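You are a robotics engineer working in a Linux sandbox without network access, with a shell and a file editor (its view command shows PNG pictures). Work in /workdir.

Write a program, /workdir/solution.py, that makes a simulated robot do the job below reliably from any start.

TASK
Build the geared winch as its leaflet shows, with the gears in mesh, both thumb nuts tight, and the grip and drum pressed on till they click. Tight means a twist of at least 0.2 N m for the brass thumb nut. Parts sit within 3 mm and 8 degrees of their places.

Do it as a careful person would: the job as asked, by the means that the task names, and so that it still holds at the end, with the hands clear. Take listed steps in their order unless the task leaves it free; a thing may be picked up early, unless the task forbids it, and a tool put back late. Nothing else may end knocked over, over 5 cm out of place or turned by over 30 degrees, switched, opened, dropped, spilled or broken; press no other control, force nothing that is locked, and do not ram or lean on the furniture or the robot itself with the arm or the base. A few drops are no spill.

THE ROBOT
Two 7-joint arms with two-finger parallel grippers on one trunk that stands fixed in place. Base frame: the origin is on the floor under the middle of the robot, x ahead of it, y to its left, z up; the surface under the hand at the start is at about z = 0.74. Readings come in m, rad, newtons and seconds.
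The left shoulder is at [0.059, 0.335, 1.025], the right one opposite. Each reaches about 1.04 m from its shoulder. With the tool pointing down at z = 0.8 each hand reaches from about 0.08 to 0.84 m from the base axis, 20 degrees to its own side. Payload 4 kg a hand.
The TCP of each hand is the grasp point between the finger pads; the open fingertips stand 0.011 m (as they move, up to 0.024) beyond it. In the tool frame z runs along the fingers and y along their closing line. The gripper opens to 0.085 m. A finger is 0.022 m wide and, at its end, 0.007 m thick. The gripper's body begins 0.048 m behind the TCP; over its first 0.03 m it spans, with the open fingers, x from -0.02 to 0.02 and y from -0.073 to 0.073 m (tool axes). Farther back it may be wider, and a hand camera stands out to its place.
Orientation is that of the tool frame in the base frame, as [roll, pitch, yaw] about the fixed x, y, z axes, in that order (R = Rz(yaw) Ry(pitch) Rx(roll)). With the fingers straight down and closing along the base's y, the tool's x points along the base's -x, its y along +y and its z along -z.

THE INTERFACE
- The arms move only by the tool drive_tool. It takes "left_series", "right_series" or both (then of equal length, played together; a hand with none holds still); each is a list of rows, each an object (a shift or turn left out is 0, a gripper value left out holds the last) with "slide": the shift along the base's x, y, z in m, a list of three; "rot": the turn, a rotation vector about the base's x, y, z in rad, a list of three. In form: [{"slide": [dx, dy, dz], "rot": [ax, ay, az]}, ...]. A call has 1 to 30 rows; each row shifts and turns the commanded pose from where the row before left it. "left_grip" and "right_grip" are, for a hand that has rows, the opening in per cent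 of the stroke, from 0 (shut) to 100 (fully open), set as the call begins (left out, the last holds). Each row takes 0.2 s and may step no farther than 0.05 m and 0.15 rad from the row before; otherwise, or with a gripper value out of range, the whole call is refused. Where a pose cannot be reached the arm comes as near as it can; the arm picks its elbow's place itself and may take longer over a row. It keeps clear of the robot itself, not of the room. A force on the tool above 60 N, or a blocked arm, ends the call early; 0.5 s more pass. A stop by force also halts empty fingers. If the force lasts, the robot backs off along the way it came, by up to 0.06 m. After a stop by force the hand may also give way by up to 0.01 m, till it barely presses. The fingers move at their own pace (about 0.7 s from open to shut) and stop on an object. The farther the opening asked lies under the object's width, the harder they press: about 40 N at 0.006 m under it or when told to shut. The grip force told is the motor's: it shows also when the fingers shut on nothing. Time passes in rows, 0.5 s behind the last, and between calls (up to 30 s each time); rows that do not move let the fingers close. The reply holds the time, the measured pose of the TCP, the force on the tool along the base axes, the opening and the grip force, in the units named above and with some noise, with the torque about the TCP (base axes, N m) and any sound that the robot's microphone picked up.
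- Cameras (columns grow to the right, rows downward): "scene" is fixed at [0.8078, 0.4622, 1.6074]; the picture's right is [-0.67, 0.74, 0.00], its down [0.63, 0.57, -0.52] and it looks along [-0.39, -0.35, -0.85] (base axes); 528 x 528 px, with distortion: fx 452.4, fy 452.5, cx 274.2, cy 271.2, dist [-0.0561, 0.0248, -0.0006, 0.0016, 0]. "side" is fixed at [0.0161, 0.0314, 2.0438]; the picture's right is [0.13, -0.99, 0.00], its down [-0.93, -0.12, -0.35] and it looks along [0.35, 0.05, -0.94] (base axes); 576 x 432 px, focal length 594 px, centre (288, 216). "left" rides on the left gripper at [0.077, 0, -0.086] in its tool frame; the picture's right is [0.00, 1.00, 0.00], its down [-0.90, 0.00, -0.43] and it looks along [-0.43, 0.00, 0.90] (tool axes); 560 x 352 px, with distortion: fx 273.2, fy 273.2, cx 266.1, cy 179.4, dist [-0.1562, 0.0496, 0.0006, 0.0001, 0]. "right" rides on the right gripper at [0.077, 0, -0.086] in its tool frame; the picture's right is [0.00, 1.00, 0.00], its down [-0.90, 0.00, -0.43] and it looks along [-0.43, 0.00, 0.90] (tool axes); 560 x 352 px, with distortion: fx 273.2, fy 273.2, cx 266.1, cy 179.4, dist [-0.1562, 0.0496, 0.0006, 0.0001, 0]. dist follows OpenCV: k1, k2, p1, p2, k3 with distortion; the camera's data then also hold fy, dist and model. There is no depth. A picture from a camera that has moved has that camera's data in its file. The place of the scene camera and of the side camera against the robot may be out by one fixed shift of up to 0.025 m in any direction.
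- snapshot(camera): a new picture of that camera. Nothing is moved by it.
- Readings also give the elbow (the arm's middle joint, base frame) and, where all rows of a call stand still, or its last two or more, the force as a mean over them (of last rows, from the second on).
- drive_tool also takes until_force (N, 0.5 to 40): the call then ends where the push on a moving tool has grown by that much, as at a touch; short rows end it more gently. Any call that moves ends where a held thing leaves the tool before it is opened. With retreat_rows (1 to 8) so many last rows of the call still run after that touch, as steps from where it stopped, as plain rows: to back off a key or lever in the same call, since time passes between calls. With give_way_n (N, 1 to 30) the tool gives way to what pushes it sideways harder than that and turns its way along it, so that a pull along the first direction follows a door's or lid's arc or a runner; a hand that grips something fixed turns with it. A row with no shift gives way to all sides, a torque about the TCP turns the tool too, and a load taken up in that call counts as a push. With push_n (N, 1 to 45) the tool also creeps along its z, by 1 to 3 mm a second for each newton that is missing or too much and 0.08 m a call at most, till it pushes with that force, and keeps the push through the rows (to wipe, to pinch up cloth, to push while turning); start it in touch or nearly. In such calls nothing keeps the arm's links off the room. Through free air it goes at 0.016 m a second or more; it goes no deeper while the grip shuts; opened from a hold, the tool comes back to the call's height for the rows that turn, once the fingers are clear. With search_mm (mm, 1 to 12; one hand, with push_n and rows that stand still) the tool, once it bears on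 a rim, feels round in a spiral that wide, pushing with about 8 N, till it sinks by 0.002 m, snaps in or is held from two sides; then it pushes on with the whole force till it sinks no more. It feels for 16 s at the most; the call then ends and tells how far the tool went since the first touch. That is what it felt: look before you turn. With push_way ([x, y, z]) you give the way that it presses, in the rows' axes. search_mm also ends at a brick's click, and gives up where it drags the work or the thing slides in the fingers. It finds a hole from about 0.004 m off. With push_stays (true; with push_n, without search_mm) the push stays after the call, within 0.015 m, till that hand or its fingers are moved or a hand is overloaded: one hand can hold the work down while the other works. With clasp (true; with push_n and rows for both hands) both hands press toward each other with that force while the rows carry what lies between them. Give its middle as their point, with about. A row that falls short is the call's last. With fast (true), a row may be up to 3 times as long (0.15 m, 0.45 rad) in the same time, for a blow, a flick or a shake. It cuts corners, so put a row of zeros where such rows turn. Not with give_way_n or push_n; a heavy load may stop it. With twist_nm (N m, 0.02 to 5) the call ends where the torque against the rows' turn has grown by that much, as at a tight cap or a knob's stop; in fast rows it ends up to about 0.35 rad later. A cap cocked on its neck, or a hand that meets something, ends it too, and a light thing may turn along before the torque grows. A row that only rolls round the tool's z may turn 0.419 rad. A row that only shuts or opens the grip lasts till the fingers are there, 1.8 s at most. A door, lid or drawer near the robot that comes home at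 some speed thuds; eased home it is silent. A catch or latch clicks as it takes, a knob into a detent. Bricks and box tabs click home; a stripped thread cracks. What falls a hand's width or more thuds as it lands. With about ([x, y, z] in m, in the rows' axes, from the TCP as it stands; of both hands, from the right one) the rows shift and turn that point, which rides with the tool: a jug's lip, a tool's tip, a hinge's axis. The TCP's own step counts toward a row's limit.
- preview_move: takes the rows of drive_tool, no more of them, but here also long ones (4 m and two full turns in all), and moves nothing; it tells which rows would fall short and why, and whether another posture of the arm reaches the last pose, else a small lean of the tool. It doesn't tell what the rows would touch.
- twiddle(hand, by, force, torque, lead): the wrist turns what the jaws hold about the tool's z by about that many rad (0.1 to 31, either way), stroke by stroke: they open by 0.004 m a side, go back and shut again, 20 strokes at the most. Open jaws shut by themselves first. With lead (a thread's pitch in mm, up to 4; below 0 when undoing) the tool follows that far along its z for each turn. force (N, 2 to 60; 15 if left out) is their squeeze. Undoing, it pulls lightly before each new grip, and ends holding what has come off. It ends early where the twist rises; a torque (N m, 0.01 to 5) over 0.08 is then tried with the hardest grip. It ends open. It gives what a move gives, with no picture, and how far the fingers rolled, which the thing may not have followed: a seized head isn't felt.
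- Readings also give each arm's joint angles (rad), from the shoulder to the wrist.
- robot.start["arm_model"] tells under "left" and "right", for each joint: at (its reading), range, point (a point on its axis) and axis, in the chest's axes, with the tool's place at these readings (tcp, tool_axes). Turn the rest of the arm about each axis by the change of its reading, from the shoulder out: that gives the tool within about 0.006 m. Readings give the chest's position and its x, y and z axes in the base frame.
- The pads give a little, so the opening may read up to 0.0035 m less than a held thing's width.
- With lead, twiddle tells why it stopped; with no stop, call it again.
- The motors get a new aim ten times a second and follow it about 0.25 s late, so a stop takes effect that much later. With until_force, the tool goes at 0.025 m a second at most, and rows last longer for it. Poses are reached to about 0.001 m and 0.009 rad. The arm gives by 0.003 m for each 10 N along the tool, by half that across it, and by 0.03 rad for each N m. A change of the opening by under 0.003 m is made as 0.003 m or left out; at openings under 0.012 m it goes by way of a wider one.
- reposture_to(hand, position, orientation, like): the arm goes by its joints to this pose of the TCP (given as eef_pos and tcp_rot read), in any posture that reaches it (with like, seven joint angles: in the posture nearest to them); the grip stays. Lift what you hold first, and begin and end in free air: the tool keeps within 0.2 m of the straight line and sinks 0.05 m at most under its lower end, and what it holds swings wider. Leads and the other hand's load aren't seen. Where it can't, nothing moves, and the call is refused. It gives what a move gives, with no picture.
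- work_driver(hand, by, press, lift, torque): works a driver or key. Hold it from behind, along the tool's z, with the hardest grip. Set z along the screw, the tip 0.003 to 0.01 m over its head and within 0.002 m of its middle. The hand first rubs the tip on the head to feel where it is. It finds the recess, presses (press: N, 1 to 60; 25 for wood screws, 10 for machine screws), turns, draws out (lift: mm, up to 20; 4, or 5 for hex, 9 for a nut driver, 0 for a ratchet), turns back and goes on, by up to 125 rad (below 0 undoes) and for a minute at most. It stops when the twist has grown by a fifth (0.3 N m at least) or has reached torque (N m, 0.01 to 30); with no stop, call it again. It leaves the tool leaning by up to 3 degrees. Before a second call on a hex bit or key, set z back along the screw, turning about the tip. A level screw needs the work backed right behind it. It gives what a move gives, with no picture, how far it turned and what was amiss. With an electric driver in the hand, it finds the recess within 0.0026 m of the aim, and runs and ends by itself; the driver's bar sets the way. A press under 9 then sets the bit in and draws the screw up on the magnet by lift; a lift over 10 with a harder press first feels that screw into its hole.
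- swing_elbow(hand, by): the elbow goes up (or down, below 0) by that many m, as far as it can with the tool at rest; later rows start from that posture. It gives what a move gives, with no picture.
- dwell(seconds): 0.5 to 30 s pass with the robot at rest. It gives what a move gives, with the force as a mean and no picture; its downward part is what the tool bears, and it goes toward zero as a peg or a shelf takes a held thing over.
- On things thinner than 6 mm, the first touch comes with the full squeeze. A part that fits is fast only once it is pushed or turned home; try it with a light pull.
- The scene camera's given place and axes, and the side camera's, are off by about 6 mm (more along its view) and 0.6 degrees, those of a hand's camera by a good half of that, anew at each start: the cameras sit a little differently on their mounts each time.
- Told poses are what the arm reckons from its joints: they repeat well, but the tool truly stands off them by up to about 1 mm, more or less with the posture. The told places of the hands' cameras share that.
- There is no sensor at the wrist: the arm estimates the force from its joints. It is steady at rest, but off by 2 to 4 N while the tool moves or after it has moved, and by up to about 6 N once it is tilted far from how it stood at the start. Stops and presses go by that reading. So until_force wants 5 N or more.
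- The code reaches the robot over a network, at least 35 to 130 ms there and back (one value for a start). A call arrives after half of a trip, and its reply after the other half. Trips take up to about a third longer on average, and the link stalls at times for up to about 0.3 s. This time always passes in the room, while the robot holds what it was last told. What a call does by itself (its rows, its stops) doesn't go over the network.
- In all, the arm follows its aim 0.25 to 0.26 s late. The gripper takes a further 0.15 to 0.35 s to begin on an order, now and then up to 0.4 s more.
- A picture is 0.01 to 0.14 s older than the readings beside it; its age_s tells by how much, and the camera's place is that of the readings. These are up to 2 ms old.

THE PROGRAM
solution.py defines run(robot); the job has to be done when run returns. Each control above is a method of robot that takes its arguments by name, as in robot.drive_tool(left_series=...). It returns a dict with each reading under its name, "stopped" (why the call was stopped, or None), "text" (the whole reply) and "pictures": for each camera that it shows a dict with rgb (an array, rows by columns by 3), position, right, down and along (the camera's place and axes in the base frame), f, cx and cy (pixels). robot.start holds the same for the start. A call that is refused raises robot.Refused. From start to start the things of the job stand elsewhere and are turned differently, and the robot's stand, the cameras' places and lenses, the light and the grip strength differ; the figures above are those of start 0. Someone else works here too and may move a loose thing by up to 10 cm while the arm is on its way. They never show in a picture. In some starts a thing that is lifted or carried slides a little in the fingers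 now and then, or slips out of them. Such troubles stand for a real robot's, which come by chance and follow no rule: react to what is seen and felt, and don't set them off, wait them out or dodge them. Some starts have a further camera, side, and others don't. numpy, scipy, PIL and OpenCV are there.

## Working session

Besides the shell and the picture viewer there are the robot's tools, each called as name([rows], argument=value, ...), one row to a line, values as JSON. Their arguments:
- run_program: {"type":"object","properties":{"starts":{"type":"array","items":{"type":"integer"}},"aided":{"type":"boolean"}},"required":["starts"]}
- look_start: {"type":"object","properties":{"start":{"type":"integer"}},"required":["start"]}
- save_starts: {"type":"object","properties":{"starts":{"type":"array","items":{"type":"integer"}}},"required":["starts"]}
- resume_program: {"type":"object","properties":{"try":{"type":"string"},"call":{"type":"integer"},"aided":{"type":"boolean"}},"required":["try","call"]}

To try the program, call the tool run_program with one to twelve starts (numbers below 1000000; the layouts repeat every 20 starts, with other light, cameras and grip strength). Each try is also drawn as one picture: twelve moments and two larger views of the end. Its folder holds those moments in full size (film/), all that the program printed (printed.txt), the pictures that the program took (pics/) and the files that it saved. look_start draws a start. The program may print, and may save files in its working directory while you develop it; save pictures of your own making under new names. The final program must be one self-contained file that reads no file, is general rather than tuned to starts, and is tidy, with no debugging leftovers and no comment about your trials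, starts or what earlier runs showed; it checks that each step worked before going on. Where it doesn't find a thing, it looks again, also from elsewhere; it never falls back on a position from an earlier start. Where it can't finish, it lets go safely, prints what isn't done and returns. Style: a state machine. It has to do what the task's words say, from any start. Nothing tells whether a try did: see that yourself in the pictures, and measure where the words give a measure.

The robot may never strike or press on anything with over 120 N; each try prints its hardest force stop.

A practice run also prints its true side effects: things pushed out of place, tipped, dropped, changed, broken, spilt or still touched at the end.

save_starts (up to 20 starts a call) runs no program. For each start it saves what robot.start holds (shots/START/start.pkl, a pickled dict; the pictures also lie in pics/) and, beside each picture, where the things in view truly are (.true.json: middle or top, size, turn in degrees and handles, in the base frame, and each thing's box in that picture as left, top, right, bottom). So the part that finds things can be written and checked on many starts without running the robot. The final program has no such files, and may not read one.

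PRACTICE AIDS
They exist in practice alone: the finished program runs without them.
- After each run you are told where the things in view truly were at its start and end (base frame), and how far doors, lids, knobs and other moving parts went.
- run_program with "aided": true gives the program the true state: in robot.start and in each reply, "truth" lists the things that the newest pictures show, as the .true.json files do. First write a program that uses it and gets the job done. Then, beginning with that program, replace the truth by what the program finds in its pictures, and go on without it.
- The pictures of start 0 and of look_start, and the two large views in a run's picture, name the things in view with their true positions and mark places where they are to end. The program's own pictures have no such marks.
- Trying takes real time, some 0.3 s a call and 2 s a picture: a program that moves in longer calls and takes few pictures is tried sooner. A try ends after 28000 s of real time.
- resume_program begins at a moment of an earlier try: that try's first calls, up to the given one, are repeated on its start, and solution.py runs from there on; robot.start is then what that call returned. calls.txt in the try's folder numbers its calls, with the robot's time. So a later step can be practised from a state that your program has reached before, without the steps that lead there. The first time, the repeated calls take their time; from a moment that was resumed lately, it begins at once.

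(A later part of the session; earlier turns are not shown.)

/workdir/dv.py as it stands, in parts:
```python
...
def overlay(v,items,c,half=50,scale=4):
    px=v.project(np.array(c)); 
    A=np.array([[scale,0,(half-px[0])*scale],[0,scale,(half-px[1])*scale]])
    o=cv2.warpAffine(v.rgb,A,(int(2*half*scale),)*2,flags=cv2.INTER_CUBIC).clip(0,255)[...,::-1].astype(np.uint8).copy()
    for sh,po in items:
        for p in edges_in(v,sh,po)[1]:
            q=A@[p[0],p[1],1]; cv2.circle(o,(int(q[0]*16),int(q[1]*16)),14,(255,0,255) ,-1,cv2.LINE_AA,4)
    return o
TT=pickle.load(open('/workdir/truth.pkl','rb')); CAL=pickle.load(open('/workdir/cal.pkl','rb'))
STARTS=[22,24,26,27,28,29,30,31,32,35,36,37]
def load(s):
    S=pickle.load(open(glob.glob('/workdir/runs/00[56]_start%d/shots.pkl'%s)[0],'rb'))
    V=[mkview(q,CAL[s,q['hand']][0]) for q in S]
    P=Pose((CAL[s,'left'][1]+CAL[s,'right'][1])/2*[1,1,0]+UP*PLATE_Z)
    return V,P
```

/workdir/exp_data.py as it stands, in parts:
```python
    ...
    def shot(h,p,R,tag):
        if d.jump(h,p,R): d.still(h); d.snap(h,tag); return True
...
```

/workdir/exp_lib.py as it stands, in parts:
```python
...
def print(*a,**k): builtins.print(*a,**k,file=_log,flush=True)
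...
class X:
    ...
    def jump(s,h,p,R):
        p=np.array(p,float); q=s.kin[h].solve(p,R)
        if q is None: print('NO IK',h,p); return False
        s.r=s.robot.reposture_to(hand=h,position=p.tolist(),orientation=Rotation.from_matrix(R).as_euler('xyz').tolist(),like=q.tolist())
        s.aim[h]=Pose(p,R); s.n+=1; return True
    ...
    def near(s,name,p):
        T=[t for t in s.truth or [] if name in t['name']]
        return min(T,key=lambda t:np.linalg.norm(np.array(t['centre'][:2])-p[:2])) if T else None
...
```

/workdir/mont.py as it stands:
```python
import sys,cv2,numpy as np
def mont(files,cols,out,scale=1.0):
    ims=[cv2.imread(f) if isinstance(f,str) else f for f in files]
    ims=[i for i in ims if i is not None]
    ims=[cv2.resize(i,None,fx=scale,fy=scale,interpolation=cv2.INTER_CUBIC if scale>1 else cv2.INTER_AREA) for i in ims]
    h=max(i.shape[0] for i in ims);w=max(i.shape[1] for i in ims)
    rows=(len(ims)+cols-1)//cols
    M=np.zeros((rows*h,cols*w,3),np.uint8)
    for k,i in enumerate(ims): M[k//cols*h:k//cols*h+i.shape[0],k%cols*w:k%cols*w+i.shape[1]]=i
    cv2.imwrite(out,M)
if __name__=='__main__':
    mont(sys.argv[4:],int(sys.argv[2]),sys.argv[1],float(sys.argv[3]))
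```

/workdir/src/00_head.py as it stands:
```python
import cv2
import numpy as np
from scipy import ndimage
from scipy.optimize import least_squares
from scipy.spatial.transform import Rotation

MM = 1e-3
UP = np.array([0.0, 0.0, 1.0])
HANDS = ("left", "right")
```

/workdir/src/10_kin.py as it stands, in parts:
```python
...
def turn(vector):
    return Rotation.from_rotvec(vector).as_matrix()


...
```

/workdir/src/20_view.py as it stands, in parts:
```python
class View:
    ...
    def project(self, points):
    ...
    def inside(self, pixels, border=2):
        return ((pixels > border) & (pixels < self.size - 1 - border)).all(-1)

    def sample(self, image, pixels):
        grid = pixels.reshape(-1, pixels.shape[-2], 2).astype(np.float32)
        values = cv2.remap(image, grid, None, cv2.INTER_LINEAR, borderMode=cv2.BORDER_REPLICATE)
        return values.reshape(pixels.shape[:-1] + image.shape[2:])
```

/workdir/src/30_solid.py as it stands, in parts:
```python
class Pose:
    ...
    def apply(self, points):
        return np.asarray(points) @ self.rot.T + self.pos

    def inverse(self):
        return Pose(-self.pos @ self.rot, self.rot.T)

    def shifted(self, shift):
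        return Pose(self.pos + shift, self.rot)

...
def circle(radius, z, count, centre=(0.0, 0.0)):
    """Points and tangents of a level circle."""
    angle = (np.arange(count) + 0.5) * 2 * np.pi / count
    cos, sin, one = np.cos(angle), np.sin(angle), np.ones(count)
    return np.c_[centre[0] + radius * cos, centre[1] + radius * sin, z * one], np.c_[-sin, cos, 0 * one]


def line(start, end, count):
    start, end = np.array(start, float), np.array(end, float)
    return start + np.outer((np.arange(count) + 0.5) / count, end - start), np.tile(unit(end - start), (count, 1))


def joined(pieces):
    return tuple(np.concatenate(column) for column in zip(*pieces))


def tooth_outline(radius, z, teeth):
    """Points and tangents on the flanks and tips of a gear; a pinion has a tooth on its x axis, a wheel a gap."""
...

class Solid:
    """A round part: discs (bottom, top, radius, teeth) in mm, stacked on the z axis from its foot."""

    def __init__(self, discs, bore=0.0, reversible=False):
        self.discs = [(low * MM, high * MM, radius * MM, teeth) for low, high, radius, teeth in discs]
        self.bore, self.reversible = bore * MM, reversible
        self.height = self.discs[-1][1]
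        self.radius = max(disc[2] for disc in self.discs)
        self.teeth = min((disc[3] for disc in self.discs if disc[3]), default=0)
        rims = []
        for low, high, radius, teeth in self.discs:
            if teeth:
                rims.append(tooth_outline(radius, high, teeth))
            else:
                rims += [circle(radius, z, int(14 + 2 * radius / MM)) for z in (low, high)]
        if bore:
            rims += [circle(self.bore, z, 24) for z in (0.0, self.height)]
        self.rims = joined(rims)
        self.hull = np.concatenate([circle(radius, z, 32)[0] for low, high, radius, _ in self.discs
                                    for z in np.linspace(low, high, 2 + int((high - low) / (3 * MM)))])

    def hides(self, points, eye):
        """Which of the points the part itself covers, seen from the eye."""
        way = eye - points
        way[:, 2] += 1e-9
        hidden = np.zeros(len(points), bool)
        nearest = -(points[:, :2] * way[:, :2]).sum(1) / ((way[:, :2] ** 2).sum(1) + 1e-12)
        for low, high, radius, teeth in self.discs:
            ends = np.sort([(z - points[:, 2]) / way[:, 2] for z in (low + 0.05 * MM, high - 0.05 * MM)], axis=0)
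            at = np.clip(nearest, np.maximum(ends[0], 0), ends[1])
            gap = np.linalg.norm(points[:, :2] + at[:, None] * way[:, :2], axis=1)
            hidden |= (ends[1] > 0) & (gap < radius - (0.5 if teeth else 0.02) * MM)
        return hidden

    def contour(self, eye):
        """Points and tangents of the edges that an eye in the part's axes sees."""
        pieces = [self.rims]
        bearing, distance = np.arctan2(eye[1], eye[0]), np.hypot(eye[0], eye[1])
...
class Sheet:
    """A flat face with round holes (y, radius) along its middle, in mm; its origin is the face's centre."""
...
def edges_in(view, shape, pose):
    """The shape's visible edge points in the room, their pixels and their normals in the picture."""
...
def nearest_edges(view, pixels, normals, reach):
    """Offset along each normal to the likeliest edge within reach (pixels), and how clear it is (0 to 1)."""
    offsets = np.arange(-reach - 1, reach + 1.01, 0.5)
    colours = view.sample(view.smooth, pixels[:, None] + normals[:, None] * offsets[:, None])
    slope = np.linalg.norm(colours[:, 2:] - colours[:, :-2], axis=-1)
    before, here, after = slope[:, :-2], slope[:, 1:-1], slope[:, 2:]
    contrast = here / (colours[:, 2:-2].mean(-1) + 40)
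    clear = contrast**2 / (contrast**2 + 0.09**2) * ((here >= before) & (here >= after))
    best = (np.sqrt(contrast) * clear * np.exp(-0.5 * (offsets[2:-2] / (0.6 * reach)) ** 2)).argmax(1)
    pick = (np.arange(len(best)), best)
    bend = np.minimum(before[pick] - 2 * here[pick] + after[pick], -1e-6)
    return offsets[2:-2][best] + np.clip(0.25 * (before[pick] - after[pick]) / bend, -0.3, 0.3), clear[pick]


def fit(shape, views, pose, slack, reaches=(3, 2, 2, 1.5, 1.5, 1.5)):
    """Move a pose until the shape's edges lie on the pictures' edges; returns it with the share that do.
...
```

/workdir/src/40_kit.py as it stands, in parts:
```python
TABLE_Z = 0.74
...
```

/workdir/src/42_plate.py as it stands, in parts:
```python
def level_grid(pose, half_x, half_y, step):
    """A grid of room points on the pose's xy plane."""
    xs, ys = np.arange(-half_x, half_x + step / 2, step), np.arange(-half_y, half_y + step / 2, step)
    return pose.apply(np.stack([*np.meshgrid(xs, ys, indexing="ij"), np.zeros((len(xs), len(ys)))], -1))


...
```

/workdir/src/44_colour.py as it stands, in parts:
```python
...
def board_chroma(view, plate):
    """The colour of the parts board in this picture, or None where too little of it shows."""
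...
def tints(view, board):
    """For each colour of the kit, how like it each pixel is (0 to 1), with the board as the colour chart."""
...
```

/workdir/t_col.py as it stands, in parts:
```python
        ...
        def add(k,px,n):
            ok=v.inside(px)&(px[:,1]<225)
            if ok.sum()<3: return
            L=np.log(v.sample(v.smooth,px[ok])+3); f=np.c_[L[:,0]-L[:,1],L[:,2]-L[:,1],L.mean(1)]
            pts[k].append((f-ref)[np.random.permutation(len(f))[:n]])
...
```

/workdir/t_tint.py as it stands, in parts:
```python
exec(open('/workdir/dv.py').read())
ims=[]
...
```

View /workdir/v/a.png

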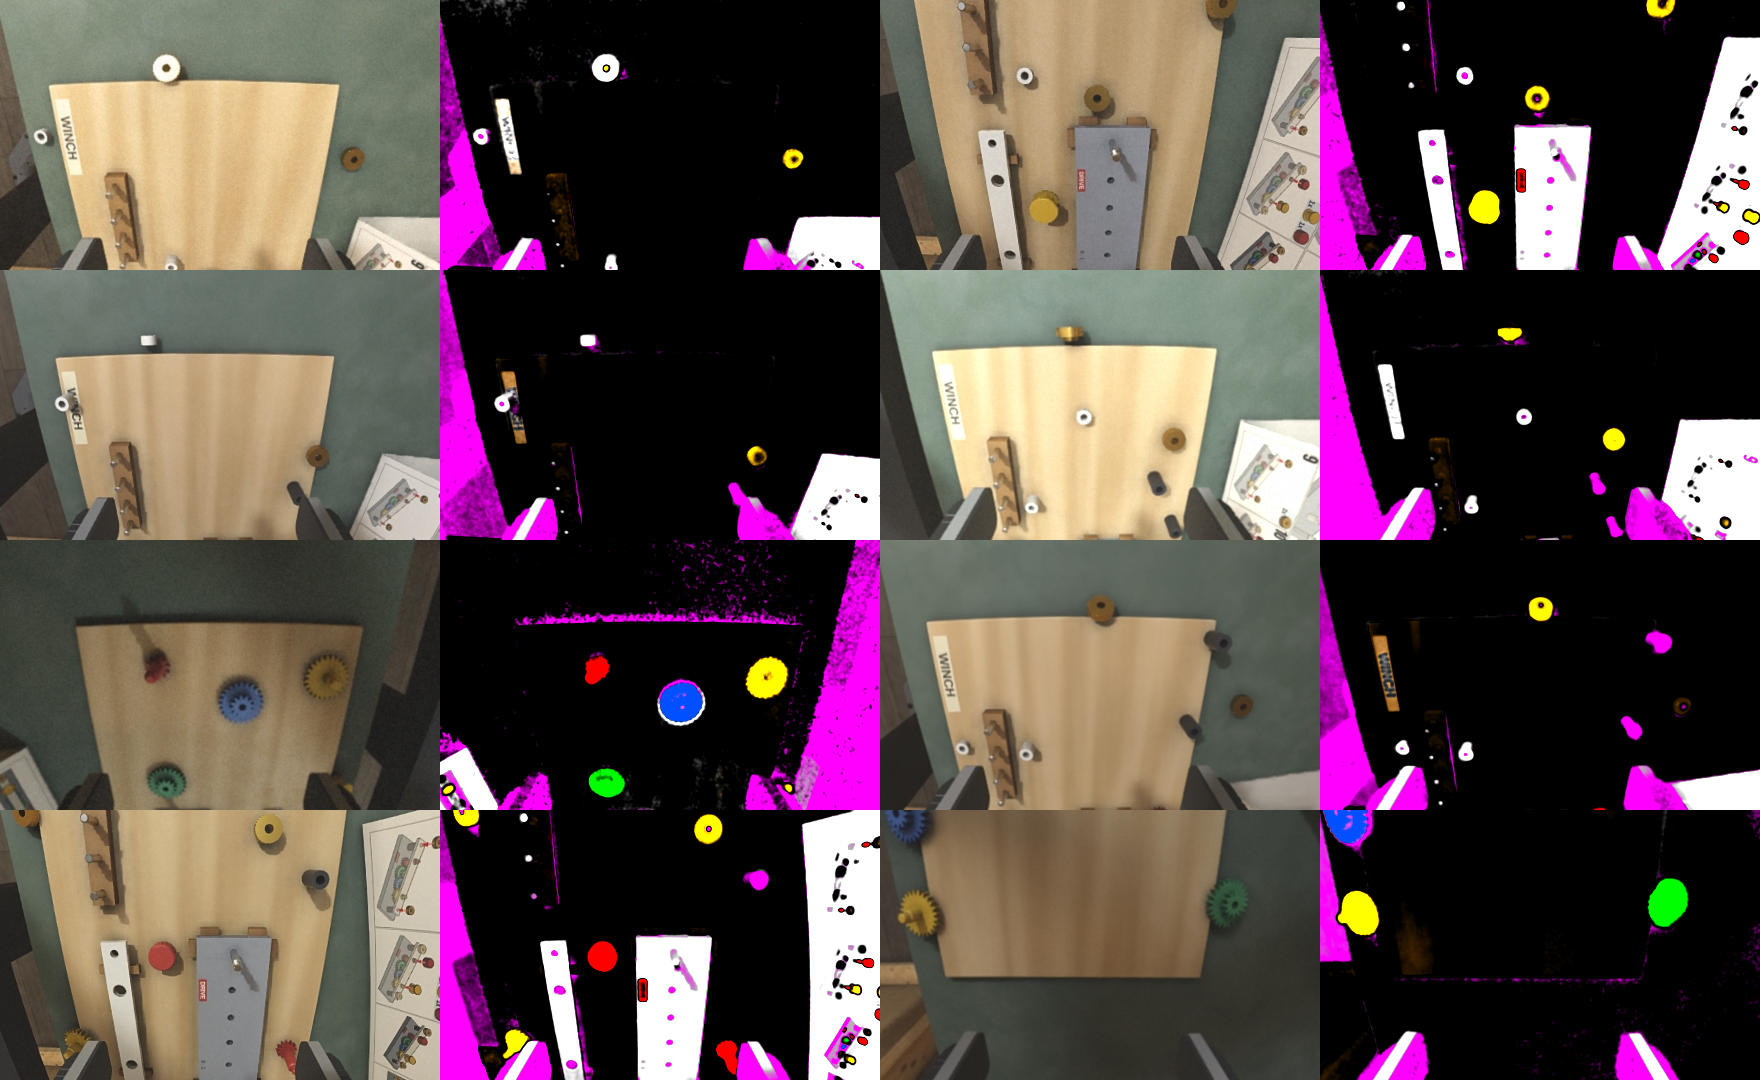

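```bash
cd /workdir && cat > t_leaf.py <<'E'
exec(open('/workdir/dv.py').read())
ims=[]
for s in STARTS:
    V,P=load(s); vs=[v for v in V if v.shot['tag']=='survey']
    g=level_grid(Pose([P.pos[0]+0.25,P.pos[1],TABLE_Z]),0.15,0.5,0.002); num=0; den=0; mn=np.ones(g.shape[:2])
    for v in vs:
        T=tints(v,board_chroma(v,P)); px=v.project(g); ok=v.inside(px)&(px[...,1]<225)
        w=v.sample(T['white'],px); num=num+w*ok; den=den+ok; mn=np.where(ok,np.minimum(mn,w),mn)
    o=np.dstack([mn*(den>0),num/np.maximum(den,1),den/6])*255; o=o.clip(0,255).astype(np.uint8)[::-1,::-1].copy()
    for k in range(0,500,25): cv2.line(o,(k,145),(k,150),(255,255,255))
    cv2.putText(o,str(s),(3,14),0,0.5,(255,255,255)); ims.append(o)
mont(ims,3,'v/a.png',1.2)
E
python t_leaf.py
```

```text
(no output)
```

View /workdir/v/a.png

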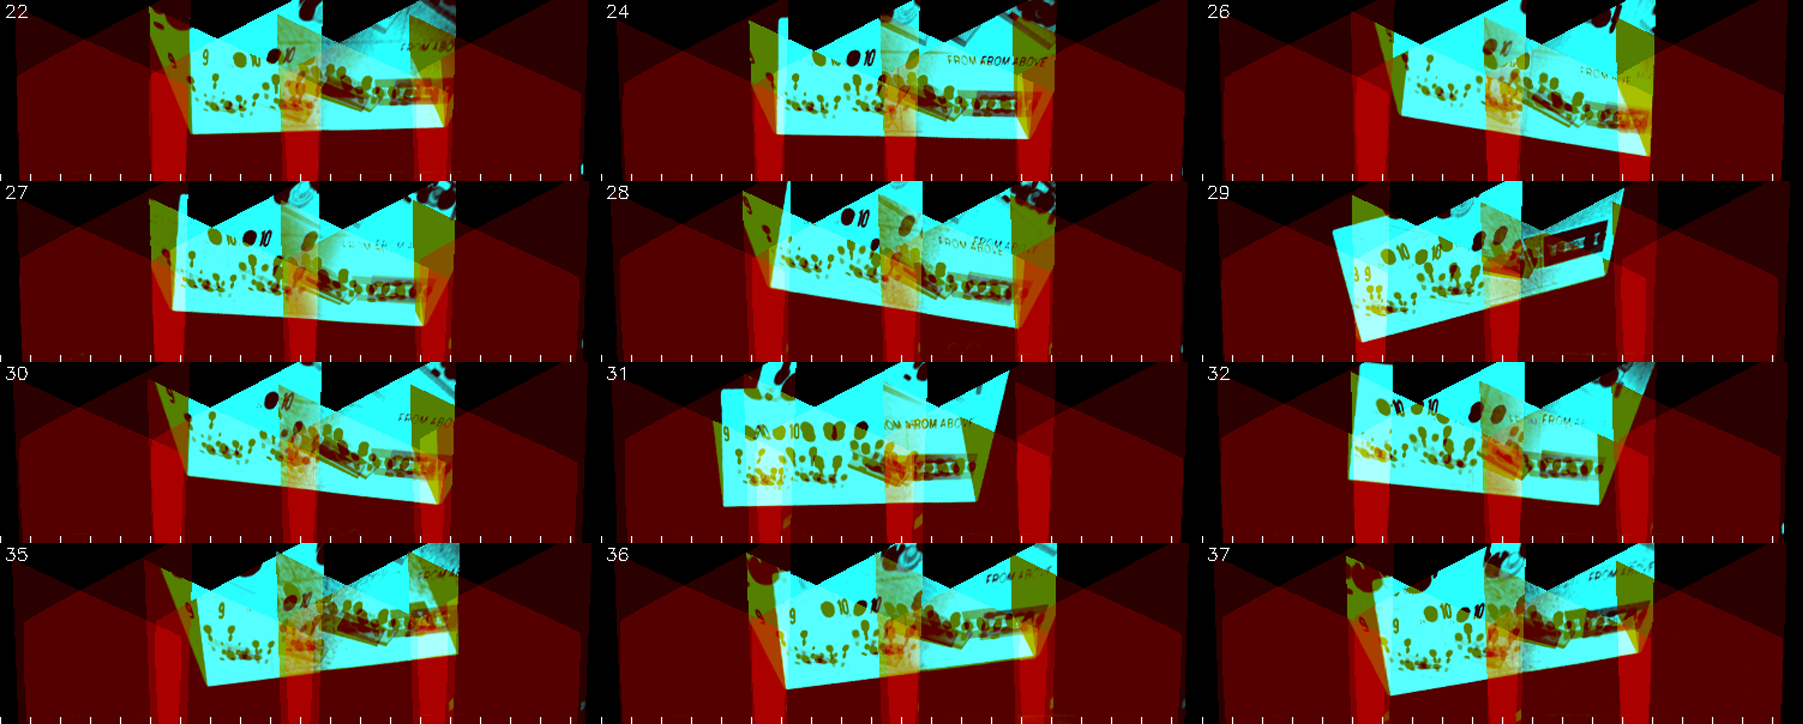

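```bash
cd /workdir && cat > src/20_view.py <<'E'


def ramp(value, start, end):
    return np.clip((value - start) / (end - start), 0, 1)


def chroma(rgb):
    """Logarithms of red over green, of blue over green and of the brightness."""
    logs = np.log(rgb + 3)
    return np.stack([logs[..., 0] - logs[..., 1], logs[..., 2] - logs[..., 1], logs.mean(-1)], -1)


def clearness(step, brightness):
    """How surely (0 to 1) a step of colour over one pixel is an edge."""
    return step**2 / (step**2 + (0.09 * (brightness + 40)) ** 2)


class View:
    """A hand camera's picture; `mount` corrects the told camera pose (shift and turn in camera axes)."""

    FINGER_ROW = 225

    def __init__(self, picture, mount=np.zeros(6), position=None):
        self.rgb = np.asarray(picture["rgb"], np.float32)
        self.size = np.array(self.rgb.shape[1::-1])
        self.focal = np.array([picture["f"], picture.get("fy", picture["f"])])
        self.centre = np.array([picture["cx"], picture["cy"]])
        self.dist = np.array(picture.get("dist", np.zeros(5)), float)
        self.told_pos = np.array(picture["position"] if position is None else position, float)
        self.told_axes = Rotation.from_matrix(np.array([picture[k] for k in ("right", "down", "along")]).T).as_matrix()
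        self.smooth = cv2.GaussianBlur(self.rgb, (0, 0), 0.6)
        self.chart = np.array([0.15, -0.28, 5.05])
        self.correct(mount)

    def correct(self, mount):
        self.pos = self.told_pos + self.told_axes @ mount[:3]
        self.axes = self.told_axes @ turn(mount[3:])

    def project(self, points):
        local = (points - self.pos) @ self.axes
        depth = np.maximum(local[..., 2], 1e-4)
        x, y = np.clip(local[..., 0] / depth, -3, 3), np.clip(local[..., 1] / depth, -3, 3)
        k1, k2, p1, p2, k3 = self.dist
        r2 = x * x + y * y
        gain = 1 + r2 * (k1 + r2 * (k2 + r2 * k3))
        bent = [x * gain + 2 * p1 * x * y + p2 * (r2 + 2 * x * x), y * gain + p1 * (r2 + 2 * y * y) + 2 * p2 * x * y]
        return np.stack(bent, -1) * self.focal + self.centre

    def inside(self, pixels, border=2):
        return ((pixels > border) & (pixels < self.size - 1 - border)).all(-1)

    def shows(self, pixels, border=2):
        """Which pixels lie in the picture and clear of the open fingers."""
        between = abs(pixels[..., 0] - self.centre[0]) < 85 - border
        return self.inside(pixels, border) & (between | (pixels[..., 1] < self.FINGER_ROW - border))

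    def sample(self, image, pixels):
        grid = pixels.reshape(-1, pixels.shape[-2], 2).astype(np.float32)
        values = cv2.remap(image, grid, None, cv2.INTER_LINEAR, borderMode=cv2.BORDER_REPLICATE)
        return values.reshape(pixels.shape[:-1] + image.shape[2:])

    def balance(self, board_points):
        """Take the wooden board as the colour chart, where enough of it shows."""
        pixels = self.project(board_points)
        pixels = pixels[self.shows(pixels)]
        if len(pixels) >= 100:
            seen = chroma(self.sample(self.smooth, pixels))
            self.chart = np.array([*np.median(seen[:, :2], 0), np.percentile(seen[:, 2], 70)])

    @cached_property
    def tints(self):
        """For each colour of the kit, how like it each pixel is (0 to 1)."""
        colours = chroma(cv2.GaussianBlur(self.rgb, (0, 0), 0.9)) - self.chart
        red, blue, light = np.moveaxis(colours.astype(np.float32), -1, 0)
        not_green, warm = ramp(red + blue, -0.02, 0.07), ramp(red, -0.3, -0.15)
        grey = ramp(blue, 0.07, 0.17) * ramp(blue, 0.45, 0.35) * ramp(red, 0.05, -0.03) * not_green
        dark = ramp(light, -0.85, -1.1) * ramp(blue, -0.08, 0.02) * ramp(red, 0.12, 0.04) * not_green
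        brown = ramp(blue, 0.0, -0.2) * ramp(light, -0.3, -0.6)
        return {
            "red": ramp(red, 0.1, 0.25) * ramp(blue, -0.08, 0.02),
            "green": ramp(red + blue, -0.2, -0.4) * ramp(red, -0.25, -0.38),
            "blue": ramp(blue, 0.37, 0.48),
            "yellow": ramp(blue, -0.17, -0.33) * warm,
            "brass": np.maximum(np.maximum(ramp(blue, -0.08, -0.25), brown) * warm, ramp(light, 0.15, 0.28)),
            "white": grey * ramp(light, -0.6, -0.25),
            "black": np.maximum(grey * ramp(light, -0.35, -0.6), dark),
            "steel": np.maximum(grey, ramp(light, -0.15, -0.45)),
        }

    @cached_property
    def edges(self):
        """Each pixel's edge as cosine and sine of twice its direction, weighted by how clear it is."""
        dx, dy = (cv2.Sobel(self.smooth, -1, *way, scale=1 / 8) for way in ((1, 0), (0, 1)))
        doubled = np.stack([(dx * dx - dy * dy).sum(-1), (2 * dx * dy).sum(-1)], -1)
        size = np.linalg.norm(doubled, axis=-1) + 1e-6
        weight = clearness(np.sqrt(size), self.smooth.mean(-1)) / size
        return cv2.GaussianBlur(doubled * weight[..., None], (0, 0), 0.7)
E
rm src/44_colour.py
sed -i '1i from functools import cached_property\n' src/00_head.py
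python - <<'E'
s=open('src/30_solid.py').read()
s=s.replace('''    contrast = here / (colours[:, 2:-2].mean(-1) + 40)
    clear = contrast**2 / (contrast**2 + 0.09**2) * ((here >= before) & (here >= after))
    best = (np.sqrt(contrast) * clear''','''    brightness = colours[:, 2:-2].mean(-1)
    clear = clearness(here, brightness) * ((here >= before) & (here >= after))
    best = (np.sqrt(here / (brightness + 40)) * clear''')
a=s.index('class Solid'); b=s.index('    def hides')
s=s[:a]+'''class Solid:
    """A round part: discs (bottom, top, radius, teeth) in mm, stacked on the z axis from its foot."""

    def __init__(self, discs, bore=0.0):
        self.discs = [(low * MM, high * MM, radius * MM, teeth) for low, high, radius, teeth in discs]
        self.height = self.discs[-1][1]
        self.radius = max(disc[2] for disc in self.discs)
        self.teeth = min((disc[3] for disc in self.discs if disc[3]), default=0)
        self.plain = self if not self.teeth else Solid([(a, b, r - 1.0 * bool(n), 0) for a, b, r, n in discs], bore)
        rims = []
        for low, high, radius, teeth in self.discs:
            if teeth:
                rims.append(tooth_outline(radius, high, teeth))
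            else:
                rims += [circle(radius, z, int(14 + 2 * radius / MM)) for z in (low, high)]
        if bore:
            rims += [circle(bore * MM, z, 24) for z in (0.0, self.height)]
        self.rims = joined(rims)
        self.lumps = [np.concatenate([circle(radius, z, 24)[0] for z in (low, high)])
                      for low, high, radius, _ in self.discs]
        self.hull = np.concatenate(self.lumps)

    def attitudes(self, step):
        """Ways to stand, lean and lie, about `step` apart."""
        for tilt in np.arange(0, np.pi + 1e-6, step):
            count = max(1, round(2 * np.pi * np.sin(tilt) / step))
            for bearing in np.arange(count) * 2 * np.pi / count:
                yield turn(tilt * np.array([np.cos(bearing), np.sin(bearing), 0]))

'''+s[b:]
open('src/30_solid.py','w').write(s)
E
cat > src/40_kit.py <<'E'


TABLE_Z = 0.74
BOARD_Z = TABLE_Z + 9 * MM
PLATE_Z = BOARD_Z + 14 * MM
AXLE_Y = (54.9, 18.3, -18.3, -54.9)
STUD_Y = (100.0, -100.0)
PLATE = Sheet(80, 232, [(y, 4.1) for y in AXLE_Y])
PLATE_HOLE = Sheet(0, 0, [(0, 4.1)], outline=False)
DRIVE_LABEL = np.array([-33.5, 55.0, 0]) * MM
BRIDGE = Sheet(28, 226, [(100, 4.55), (54.9, 7.6), (-54.9, 7.6), (-100, 4.55)])
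BOARD = Sheet(310, 760)
BOARD_ON_PLATE = Pose([-45 * MM, 0, BOARD_Z - PLATE_Z])
BRIDGE_ON_PLATE = Pose([-130 * MM, 0, 2 * MM])
RACK_ON_PLATE = [Pose(np.array([-135, y, -14]) * MM) for y in (164, 198, 232, 266)]


@dataclass(frozen=True, eq=False)
class Kind:
    name: str
    colour: str
    shape: object
    reversible: bool = False


DOUBLE_GEAR = Solid([(0, 8, 25.7, 24), (8, 17, 13.9, 12)], 4.3)
AXLE = Kind("axle", "steel", Solid([(0, 38, 4, 0)]), True)
SHORT_SPACER = Kind("short spacer", "white", Solid([(0, 9, 7.75, 0)], 4.3), True)
TALL_SPACER = Kind("tall spacer", "white", Solid([(0, 18, 7.75, 0)], 4.3), True)
PINION = Kind("red pinion", "red", Solid([(0, 8, 13.9, 12), (8, 40, 7, 0), (40, 50, 5, 0)]))
GREEN_GEAR = Kind("green double gear", "green", DOUBLE_GEAR)
BLUE_GEAR = Kind("blue double gear", "blue", DOUBLE_GEAR)
OUTPUT_GEAR = Kind("yellow output gear", "yellow", Solid([(0, 8, 25.7, 24), (8, 22, 7, 0), (22, 32, 5, 0)]))
PILLAR = Kind("pillar", "black", Solid([(0, 29, 8.75, 0)], 4.3), True)
NUT = Kind("thumb nut", "brass", Solid([(0, 13, 12.75, 0)], 4.2), True)
GRIP = Kind("red grip", "red", Solid([(0, 16, 14.8, 0)]))
DRUM = Kind("drum", "yellow", Solid([(0, 3, 16.8, 0), (3, 19, 11.5, 0), (19, 22, 16.8, 0)]))
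E
sed -i '1i from dataclasses import dataclass' src/00_head.py
cat > src/44_find.py <<'E'


def board_points(plate):
    grid = level_grid(plate @ BOARD_ON_PLATE, 145 * MM, 370 * MM, 5 * MM).reshape(-1, 3)
    return grid[(abs(plate.inverse().apply(grid)[:, :2]) > [50 * MM, 130 * MM]).any(1)]


def mosaic(views, colour, grid):
    """The mean likeness to a colour, at the grid's points, in the views that show them."""
    total, count = np.zeros(grid.shape[:2], np.float32), np.full(grid.shape[:2], 1e-3, np.float32)
    for view in views:
        pixels = view.project(grid)
        shown = view.shows(pixels)
        total += view.sample(view.tints[colour], pixels) * shown
        count += shown
    return total / count


def find_leaflet(views, plate):
    """The pose of the leaflet's foot (x into the leaflet), or None."""
    best = (None, 0.5)
    stencil = np.full((12, 222), -1, np.float32)
    stencil[6:, 6:-6] = 1
    for heading in np.radians(np.arange(-30, 30.1, 1.0)):
        frame = Pose(plate.apply([0.2, 0, TABLE_Z - PLATE_Z]), turn(UP * heading) @ plate.rot)
        grid = level_grid(frame, 0.16, 0.42, 2 * MM)
        score = cv2.filter2D(mosaic(views, "white", grid), -1, stencil / (stencil > 0).sum())
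        at = np.unravel_index(score.argmax(), score.shape)
        best = max(best, (Pose(grid[at], frame.rot), score[at]), key=lambda pair: pair[1])
    return best[0]


def blobs(kind, views, plate):
    """Places where a patch of the part's colour and size stands out, clearest first."""
    step = 2 * MM
    grid = level_grid(Pose(plate.apply([0.02, 0, -6 * MM]), plate.rot), 0.26, 0.52, step)
    likeness = mosaic(views, kind.colour, grid)
    size = 0.6 * kind.shape.radius / step
    score = cv2.GaussianBlur(likeness, (0, 0), size) - cv2.GaussianBlur(likeness, (0, 0), 2.2 * size)
    peaks = (score > 0.06) & (score == ndimage.maximum_filter(score, 9))
    return grid[peaks][np.argsort(-score[peaks])]


def agreement(view, colour, shape, pose, shifts):
    """How well the picture's colours and edges agree with the shape, for each shift of its pose."""
    middle = pose.apply(shape.hull.mean(0))
    moves = view.project(middle + shifts) - view.project(middle)
    lumps = [view.project(pose.apply(lump)) for lump in shape.lumps]
    corner = np.floor(np.concatenate(lumps).min(0)).astype(int) - 5
    size = np.ceil(np.concatenate(lumps).max(0)).astype(int) + 6 - corner
    body = np.zeros(size[::-1], np.uint8)
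    for lump in lumps:
        cv2.fillConvexPoly(body, cv2.convexHull(np.round((lump - corner) * 16).astype(np.int32)), 1, shift=4)
    ring = cv2.dilate(body, cv2.getStructuringElement(cv2.MORPH_ELLIPSE, (9, 9))) - body
    stencil = np.zeros((*body.shape, 3), np.float32)
    stencil[..., 0] = 0.5 * (body / body.sum() - ring / ring.sum())
    _, pixels, normals = edges_in(view, shape, pose)
    doubled = np.c_[normals[:, 0] ** 2 - normals[:, 1] ** 2, 2 * normals[:, 0] * normals[:, 1]]
    columns, rows = np.round(pixels - corner).astype(int).T
    np.add.at(stencil[..., 1:], (rows, columns), doubled / max(len(pixels), 1))
    first = np.floor(moves.min(0)).astype(int)
    window = size + np.ceil(moves.max(0)).astype(int) - first + 1
    cut = np.array([[1, 0, -(corner + first)[0]], [0, 1, -(corner + first)[1]]], np.float32)
    evidence = np.dstack([cv2.warpAffine(image, cut, window.tolist()) for image in (view.tints[colour], view.edges)])
    return view.sample(cv2.matchTemplate(evidence, stencil, cv2.TM_CCORR), moves - first)


def guesses(kind, views, near, reach, step):
    """(score, pose) for each attitude of a part that rests within `reach` of a place, best first."""
    shape, found = kind.shape.plain, []
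    spread = level_grid(Pose(np.zeros(3)), reach, reach, 0.8 * MM).reshape(-1, 3)
    shifts = np.concatenate([spread + UP * (level - BOARD_Z) for level in (TABLE_Z, BOARD_Z, PLATE_Z)])
    for rot in shape.attitudes(step):
        if kind.reversible and rot[2, 2] < -1e-6:
            continue
        hull = shape.hull @ rot.T
        pose = Pose([*(near[:2] - hull.mean(0)[:2]), BOARD_Z - hull[:, 2].min()], rot)
        score = np.mean([agreement(view, kind.colour, shape, pose, shifts) for view in views], axis=0)
        found.append((score.max(), pose.shifted(shifts[score.argmax()])))
    return sorted(found, key=lambda pair: -pair[0])


def views_of(views, point, count=3):
    """The nearest views that show a point well."""
    showing = [view for view in views if view.shows(view.project(point), 15)]
    return sorted(showing, key=lambda view: np.linalg.norm(view.pos - point))[:count]


def spins(shape, pose):
    count = 96 // shape.teeth if shape.teeth > 1 else 1
    return [pose @ Pose(np.zeros(3), turn(UP * k * 2 * np.pi / 96)) for k in range(count)]


def rate(kind, views, pose, match):
    colours = np.mean([agreement(view, kind.colour, kind.shape.plain, pose, np.zeros((1, 3))) for view in views])
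    return match + 0.5 * colours


def pinpoint(kind, views, near, reach=12 * MM):
    """The exact pose of a part near a place, and a score for it."""
    fitted = []
    for _, guess in guesses(kind, views, near, reach, np.radians(15))[:5]:
        for pose in spins(kind.shape, guess):
            pose, match = fit(kind.shape, views, pose, [3 * MM, 3 * MM, 2 * MM, 0.2, 0.2, 0.2])
            fitted.append((rate(kind, views, pose, match), pose))
    return max(fitted, key=lambda pair: pair[0])
E
python - <<'E'
s=open('/workdir/dv.py').read()
s=s.replace("    return V,P","    for v in V: v.balance(board_points(P))\n    return V,P")
s+='''
KN={'short spacer':SHORT_SPACER,'tall spacer':TALL_SPACER,'red drive pinion':PINION,'green double gear':GREEN_GEAR,'blue double gear':BLUE_GEAR,'yellow output gear':OUTPUT_GEAR,'bridge pillar':PILLAR,'brass thumb nut':NUT,'red drive grip':GRIP,'yellow winding drum':DRUM,'steel axle':AXLE}
def mid(k,p): return p.apply(UP*k.shape.height/2)
'''
open('/workdir/dv.py','w').write(s)
E
cat > t_close.py <<'E'
exec(open('/workdir/dv.py').read())
import time
ims=[]
for s in STARTS[int(sys.argv[1])::2]:
    V,P=load(s); tags=[]
    for v in V:
        if v.shot['tag'].startswith('close') and 'rack' not in v.shot['tag'] and v.shot['tag'] not in tags: tags.append(v.shot['tag'])
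    for tag in tags:
        vs=[v for v in V if v.shot['tag']==tag]; name=' '.join(tag.split()[1:-2]); xy=np.array(list(map(float,tag.split()[-2:])))
        t=min([t for t in TT[s%20] if t['name']==name],key=lambda t:np.linalg.norm(t['centre'][:2]-xy)); k=KN[name]
        t0=time.time(); sc,p=pinpoint(k,vs,np.r_[xy+[0.004,-0.003],BOARD_Z])
        e=(mid(k,p)-t['centre'])*1e3; tl=np.degrees(p.tilt); bad=np.abs(e).max()>2.2 or min(abs(tl-t['tilt']),abs(180-tl-t['tilt']) if k.reversible else 99)>3
        print(s,k.name[:12],len(vs),'%.2f'%sc,e.round(1),'%.0f/%d'%(tl,t['tilt']),'%.1fs'%(time.time()-t0),'BAD' if bad else '',flush=True)
        if bad: ims+=[overlay(v,[(k.shape,p)],mid(k,p),45,3) for v in vs]
if ims: mont(ims,6,'v/%s.png'%'ab'[int(sys.argv[1])])
E
(python t_close.py 0 > /tmp/c0 & python t_close.py 1 > /tmp/c1; wait) 2>&1; paste /tmp/c0 /tmp/c1 | column -t -s$'\t'
```

```text
bash: column: command not found
```

```bash
cat /tmp/c0 /tmp/c1
```

```text
22 short spacer 2 1.20 [-0.5  0.7  1.2] 11/0 0.6s BAD
22 pillar 2 1.22 [-0.2  0.6  0.7] 0/0 0.7s 
22 pillar 2 1.15 [-0.5  0.8  0.7] 1/0 0.7s 
22 thumb nut 2 1.07 [-0.8  1.   0.8] 6/0 0.7s BAD
22 yellow outpu 2 0.86 [ 0.2  0.5 -0.8] 14/14 2.0s 
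22 blue double  2 0.73 [ 0.3  0.6 -4.2] 167/0 2.0s BAD
22 red grip 2 0.86 [ 0.3  0.7 -0.5] 175/0 1.3s BAD
26 pillar 2 0.96 [ 0.7 -0.4  0.5] 0/0 0.7s 
26 thumb nut 2 0.96 [ 0.2 -0.6  0.7] 1/0 0.7s 
26 tall spacer 2 0.89 [ 0.1 -0.4 -0.6] 3/0 0.8s 
26 short spacer 2 0.96 [ 0.1 -1.   0.4] 4/0 0.6s BAD
26 red grip 2 1.04 [ 0.8  0.5 -1.6] 148/33 1.3s BAD
26 green double 2 0.77 [ 0.   0.8 -4. ] 168/0 2.0s BAD
26 blue double  2 0.78 [ 0.1  1.2 -3.5] 171/0 2.1s BAD
28 thumb nut 2 1.15 [-0.  -1.5  0.6] 1/0 0.7s 
28 tall spacer 2 1.23 [-0.5 -0.6  0.2] 2/0 0.7s 
28 pillar 2 1.11 [-0.2 -0.7  0.6] 0/0 0.7s 
28 short spacer 2 1.21 [-0.1 -0.8  0.5] 3/0 0.7s BAD
28 green double 2 0.72 [-0.3  0.9 -2.5] 154/21 2.1s BAD
28 blue double  2 0.99 [ 0.4 -0.3 -0.2] 13/13 2.2s 
28 yellow outpu 2 0.57 [-0.1  0.3 -2.2] 10/0 1.9s BAD
30 pillar 2 0.70 [ 0.5  0.4 -1. ] 91/90 1.1s 
30 pillar 2 1.03 [ 0.2  0.3 -0. ] 1/0 0.8s 
30 short spacer 2 1.19 [0.2 0.5 0.3] 4/0 0.9s BAD
30 thumb nut 2 1.08 [-0.1  0.5  0.6] 2/0 0.7s 
30 yellow outpu 2 0.06 [  4.7 -14.8  12.5] 136/0 2.2s BAD
30 red grip 2 0.93 [0.1 0.3 0.3] 176/0 1.3s BAD
30 blue double  2 0.73 [-0.1  1.4 -4.8] 173/0 2.1s BAD
32 short spacer 2 1.00 [ 0.1  0.2 -0.3] 91/90 0.6s 
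32 thumb nut 2 1.07 [-0.3  0.7  0.5] 4/0 0.9s BAD
32 thumb nut 2 1.08 [0.1 0.6 0.6] 2/0 0.7s 
32 pillar 2 1.25 [0.2 0.4 0.7] 0/0 0.7s 
32 blue double  2 0.90 [-0.1  0.1  0. ] 17/17 2.1s 
32 green double 2 0.81 [-0.3  0.2 -0. ] 13/13 2.0s 
32 yellow outpu 2 0.85 [-0.3  0.   0.1] 13/14 1.9s 
36 thumb nut 2 0.77 [1.8 0.5 2.3] 48/47 0.7s BAD
36 short spacer 2 0.94 [-1.1  0.2 -0.5] 75/90 0.6s BAD
36 pillar 2 1.30 [ 0.5  0.5 -0.7] 0/0 0.6s 
36 thumb nut 2 1.10 [ 0.3  0.4 -0.4] 2/0 0.6s 
36 green double 2 0.87 [ 0.  -0.2  2.1] 12/12 1.8s 
36 red grip 2 0.80 [0.3 0.2 0.3] 178/0 1.2s BAD
36 yellow outpu 2 0.50 [-0.4  0.4 -2.7] 10/0 1.9s BAD
24 thumb nut 2 1.15 [-0.8 -0.6  0.5] 16/16 0.7s 
24 pillar 2 0.80 [-4.7 -0.9 -1.7] 97/90 0.7s BAD
24 short spacer 2 1.13 [-0.4  0.  -0.3] 2/180 0.6s 
24 thumb nut 2 1.08 [0.5 0.2 0.4] 4/0 0.9s BAD
24 green double 2 0.94 [-0.   0.1 -0.2] 16/16 2.1s 
24 yellow outpu 2 0.52 [-1.1  1.4 -3.4] 10/0 1.9s BAD
24 red grip 2 1.06 [-0.7  0.3 -1.2] 6/0 1.2s BAD
27 tall spacer 2 1.13 [-0.5 -0.3  0.2] 89/90 0.7s 
27 pillar 2 1.20 [-0.2  0.4  0.9] 0/0 0.7s 
27 short spacer 2 1.19 [-0.1 -0.1  0.9] 2/0 0.6s 
27 thumb nut 2 1.06 [0.4 0.1 0.6] 3/0 0.8s BAD
27 yellow outpu 2 0.58 [-1.6  0.4 -2.8] 16/20 2.0s BAD
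27 red grip 2 0.93 [-0.4  0.2 -1.3] 2/0 1.3s 
27 blue double  2 0.71 [-0.2  0.7 -4. ] 170/0 2.0s BAD
29 thumb nut 2 1.07 [-0.8 -0.3 -0.6] 15/17 0.9s 
29 pillar 2 0.90 [-0.5 -0.1 -0.5] 91/90 0.7s 
29 pillar 2 1.27 [-0.8 -0.4 -0.4] 1/0 0.7s 
29 tall spacer 2 1.16 [-0.7 -0.5 -0.7] 1/0 0.7s 
29 yellow outpu 2 0.56 [ 0.9  0.8 -2.8] 16/20 1.9s BAD
29 blue double  2 0.82 [-0.4  0.8 -2.9] 171/0 2.1s BAD
29 green double 2 0.70 [-0.5  1.7 -4.5] 172/0 2.0s BAD
31 thumb nut 2 0.71 [0.5 0.  1.9] 90/90 1.0s 
31 pillar 2 1.24 [0.  0.3 0.8] 0/0 0.8s 
31 tall spacer 2 1.01 [ 0.  -0.   0.1] 2/0 0.9s 
31 pillar 2 1.29 [-0.   0.2  0.5] 0/0 0.8s 
31 yellow outpu 2 0.87 [0.8 0.  0.5] 13/13 2.1s 
31 green double 2 0.97 [ 0.3 -0.2  0.9] 0/0 2.4s 
31 red grip 2 0.94 [ 0.6 -0.  -0.6] 178/0 1.3s BAD
35 thumb nut 2 0.80 [ 0.3 -0.3  0.8] 38/46 0.8s BAD
35 thumb nut 2 1.08 [-0.3 -1.2  1.8] 2/0 0.8s 
35 pillar 2 1.04 [-0.7 -0.7  1.5] 0/0 0.9s 
35 short spacer 2 1.07 [-0.6 -0.1  0.5] 5/0 0.8s BAD
35 blue double  2 0.99 [ 0.1 -0.   0.5] 16/16 2.4s 
35 red pinion 2 0.76 [ 0.1 -0.1  0.7] 0/0 1.9s 
35 green double 2 0.72 [-0.2  0.4 -3. ] 171/0 1.8s BAD
37 thumb nut 2 0.97 [0.7 0.  0.5] 4/0 0.6s BAD
37 pillar 2 1.20 [0.7 0.1 0.2] 0/0 0.6s 
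37 short spacer 2 1.21 [0.6 0.1 0.1] 2/0 0.6s 
37 thumb nut 2 1.09 [0.5 0.2 0.8] 6/0 0.7s BAD
37 red grip 2 1.05 [ 1.2  0.7 -1.5] 154/27 1.2s BAD
37 blue double  2 0.76 [ 0.2  0.2 -3.8] 168/0 1.9s BAD
37 red pinion 2 0.67 [0.7 0.  0. ] 0/0 2.0s 
```

```bash
cd /workdir && cat > t_z.py <<'E'
exec(open('/workdir/dv.py').read())
ims=[]
for s,name,i in ((36,'nut',0),(35,'nut',0),(22,'nut',0),(31,'nut',0),(22,'short',0),(36,'short',0),(24,'pillar',0),(26,'grip',0)):
    V,P=load(s); tag=[v.shot['tag'] for v in V if name in v.shot['tag']][i]
    vs=[v for v in V if v.shot['tag']==tag]; nm=' '.join(tag.split()[1:-2]); xy=np.array(list(map(float,tag.split()[-2:]))); k=KN[nm]
    sc,p=pinpoint(k,vs,np.r_[xy,BOARD_Z])
    for v in vs: v.rgb=255*(v.rgb/255)**0.8; ims+=[overlay(v,[(k.shape,p)],mid(k,p),28,7.5)]
mont(ims,4,'v/a.png')
E
python t_z.py
```

```text
(no output)
```

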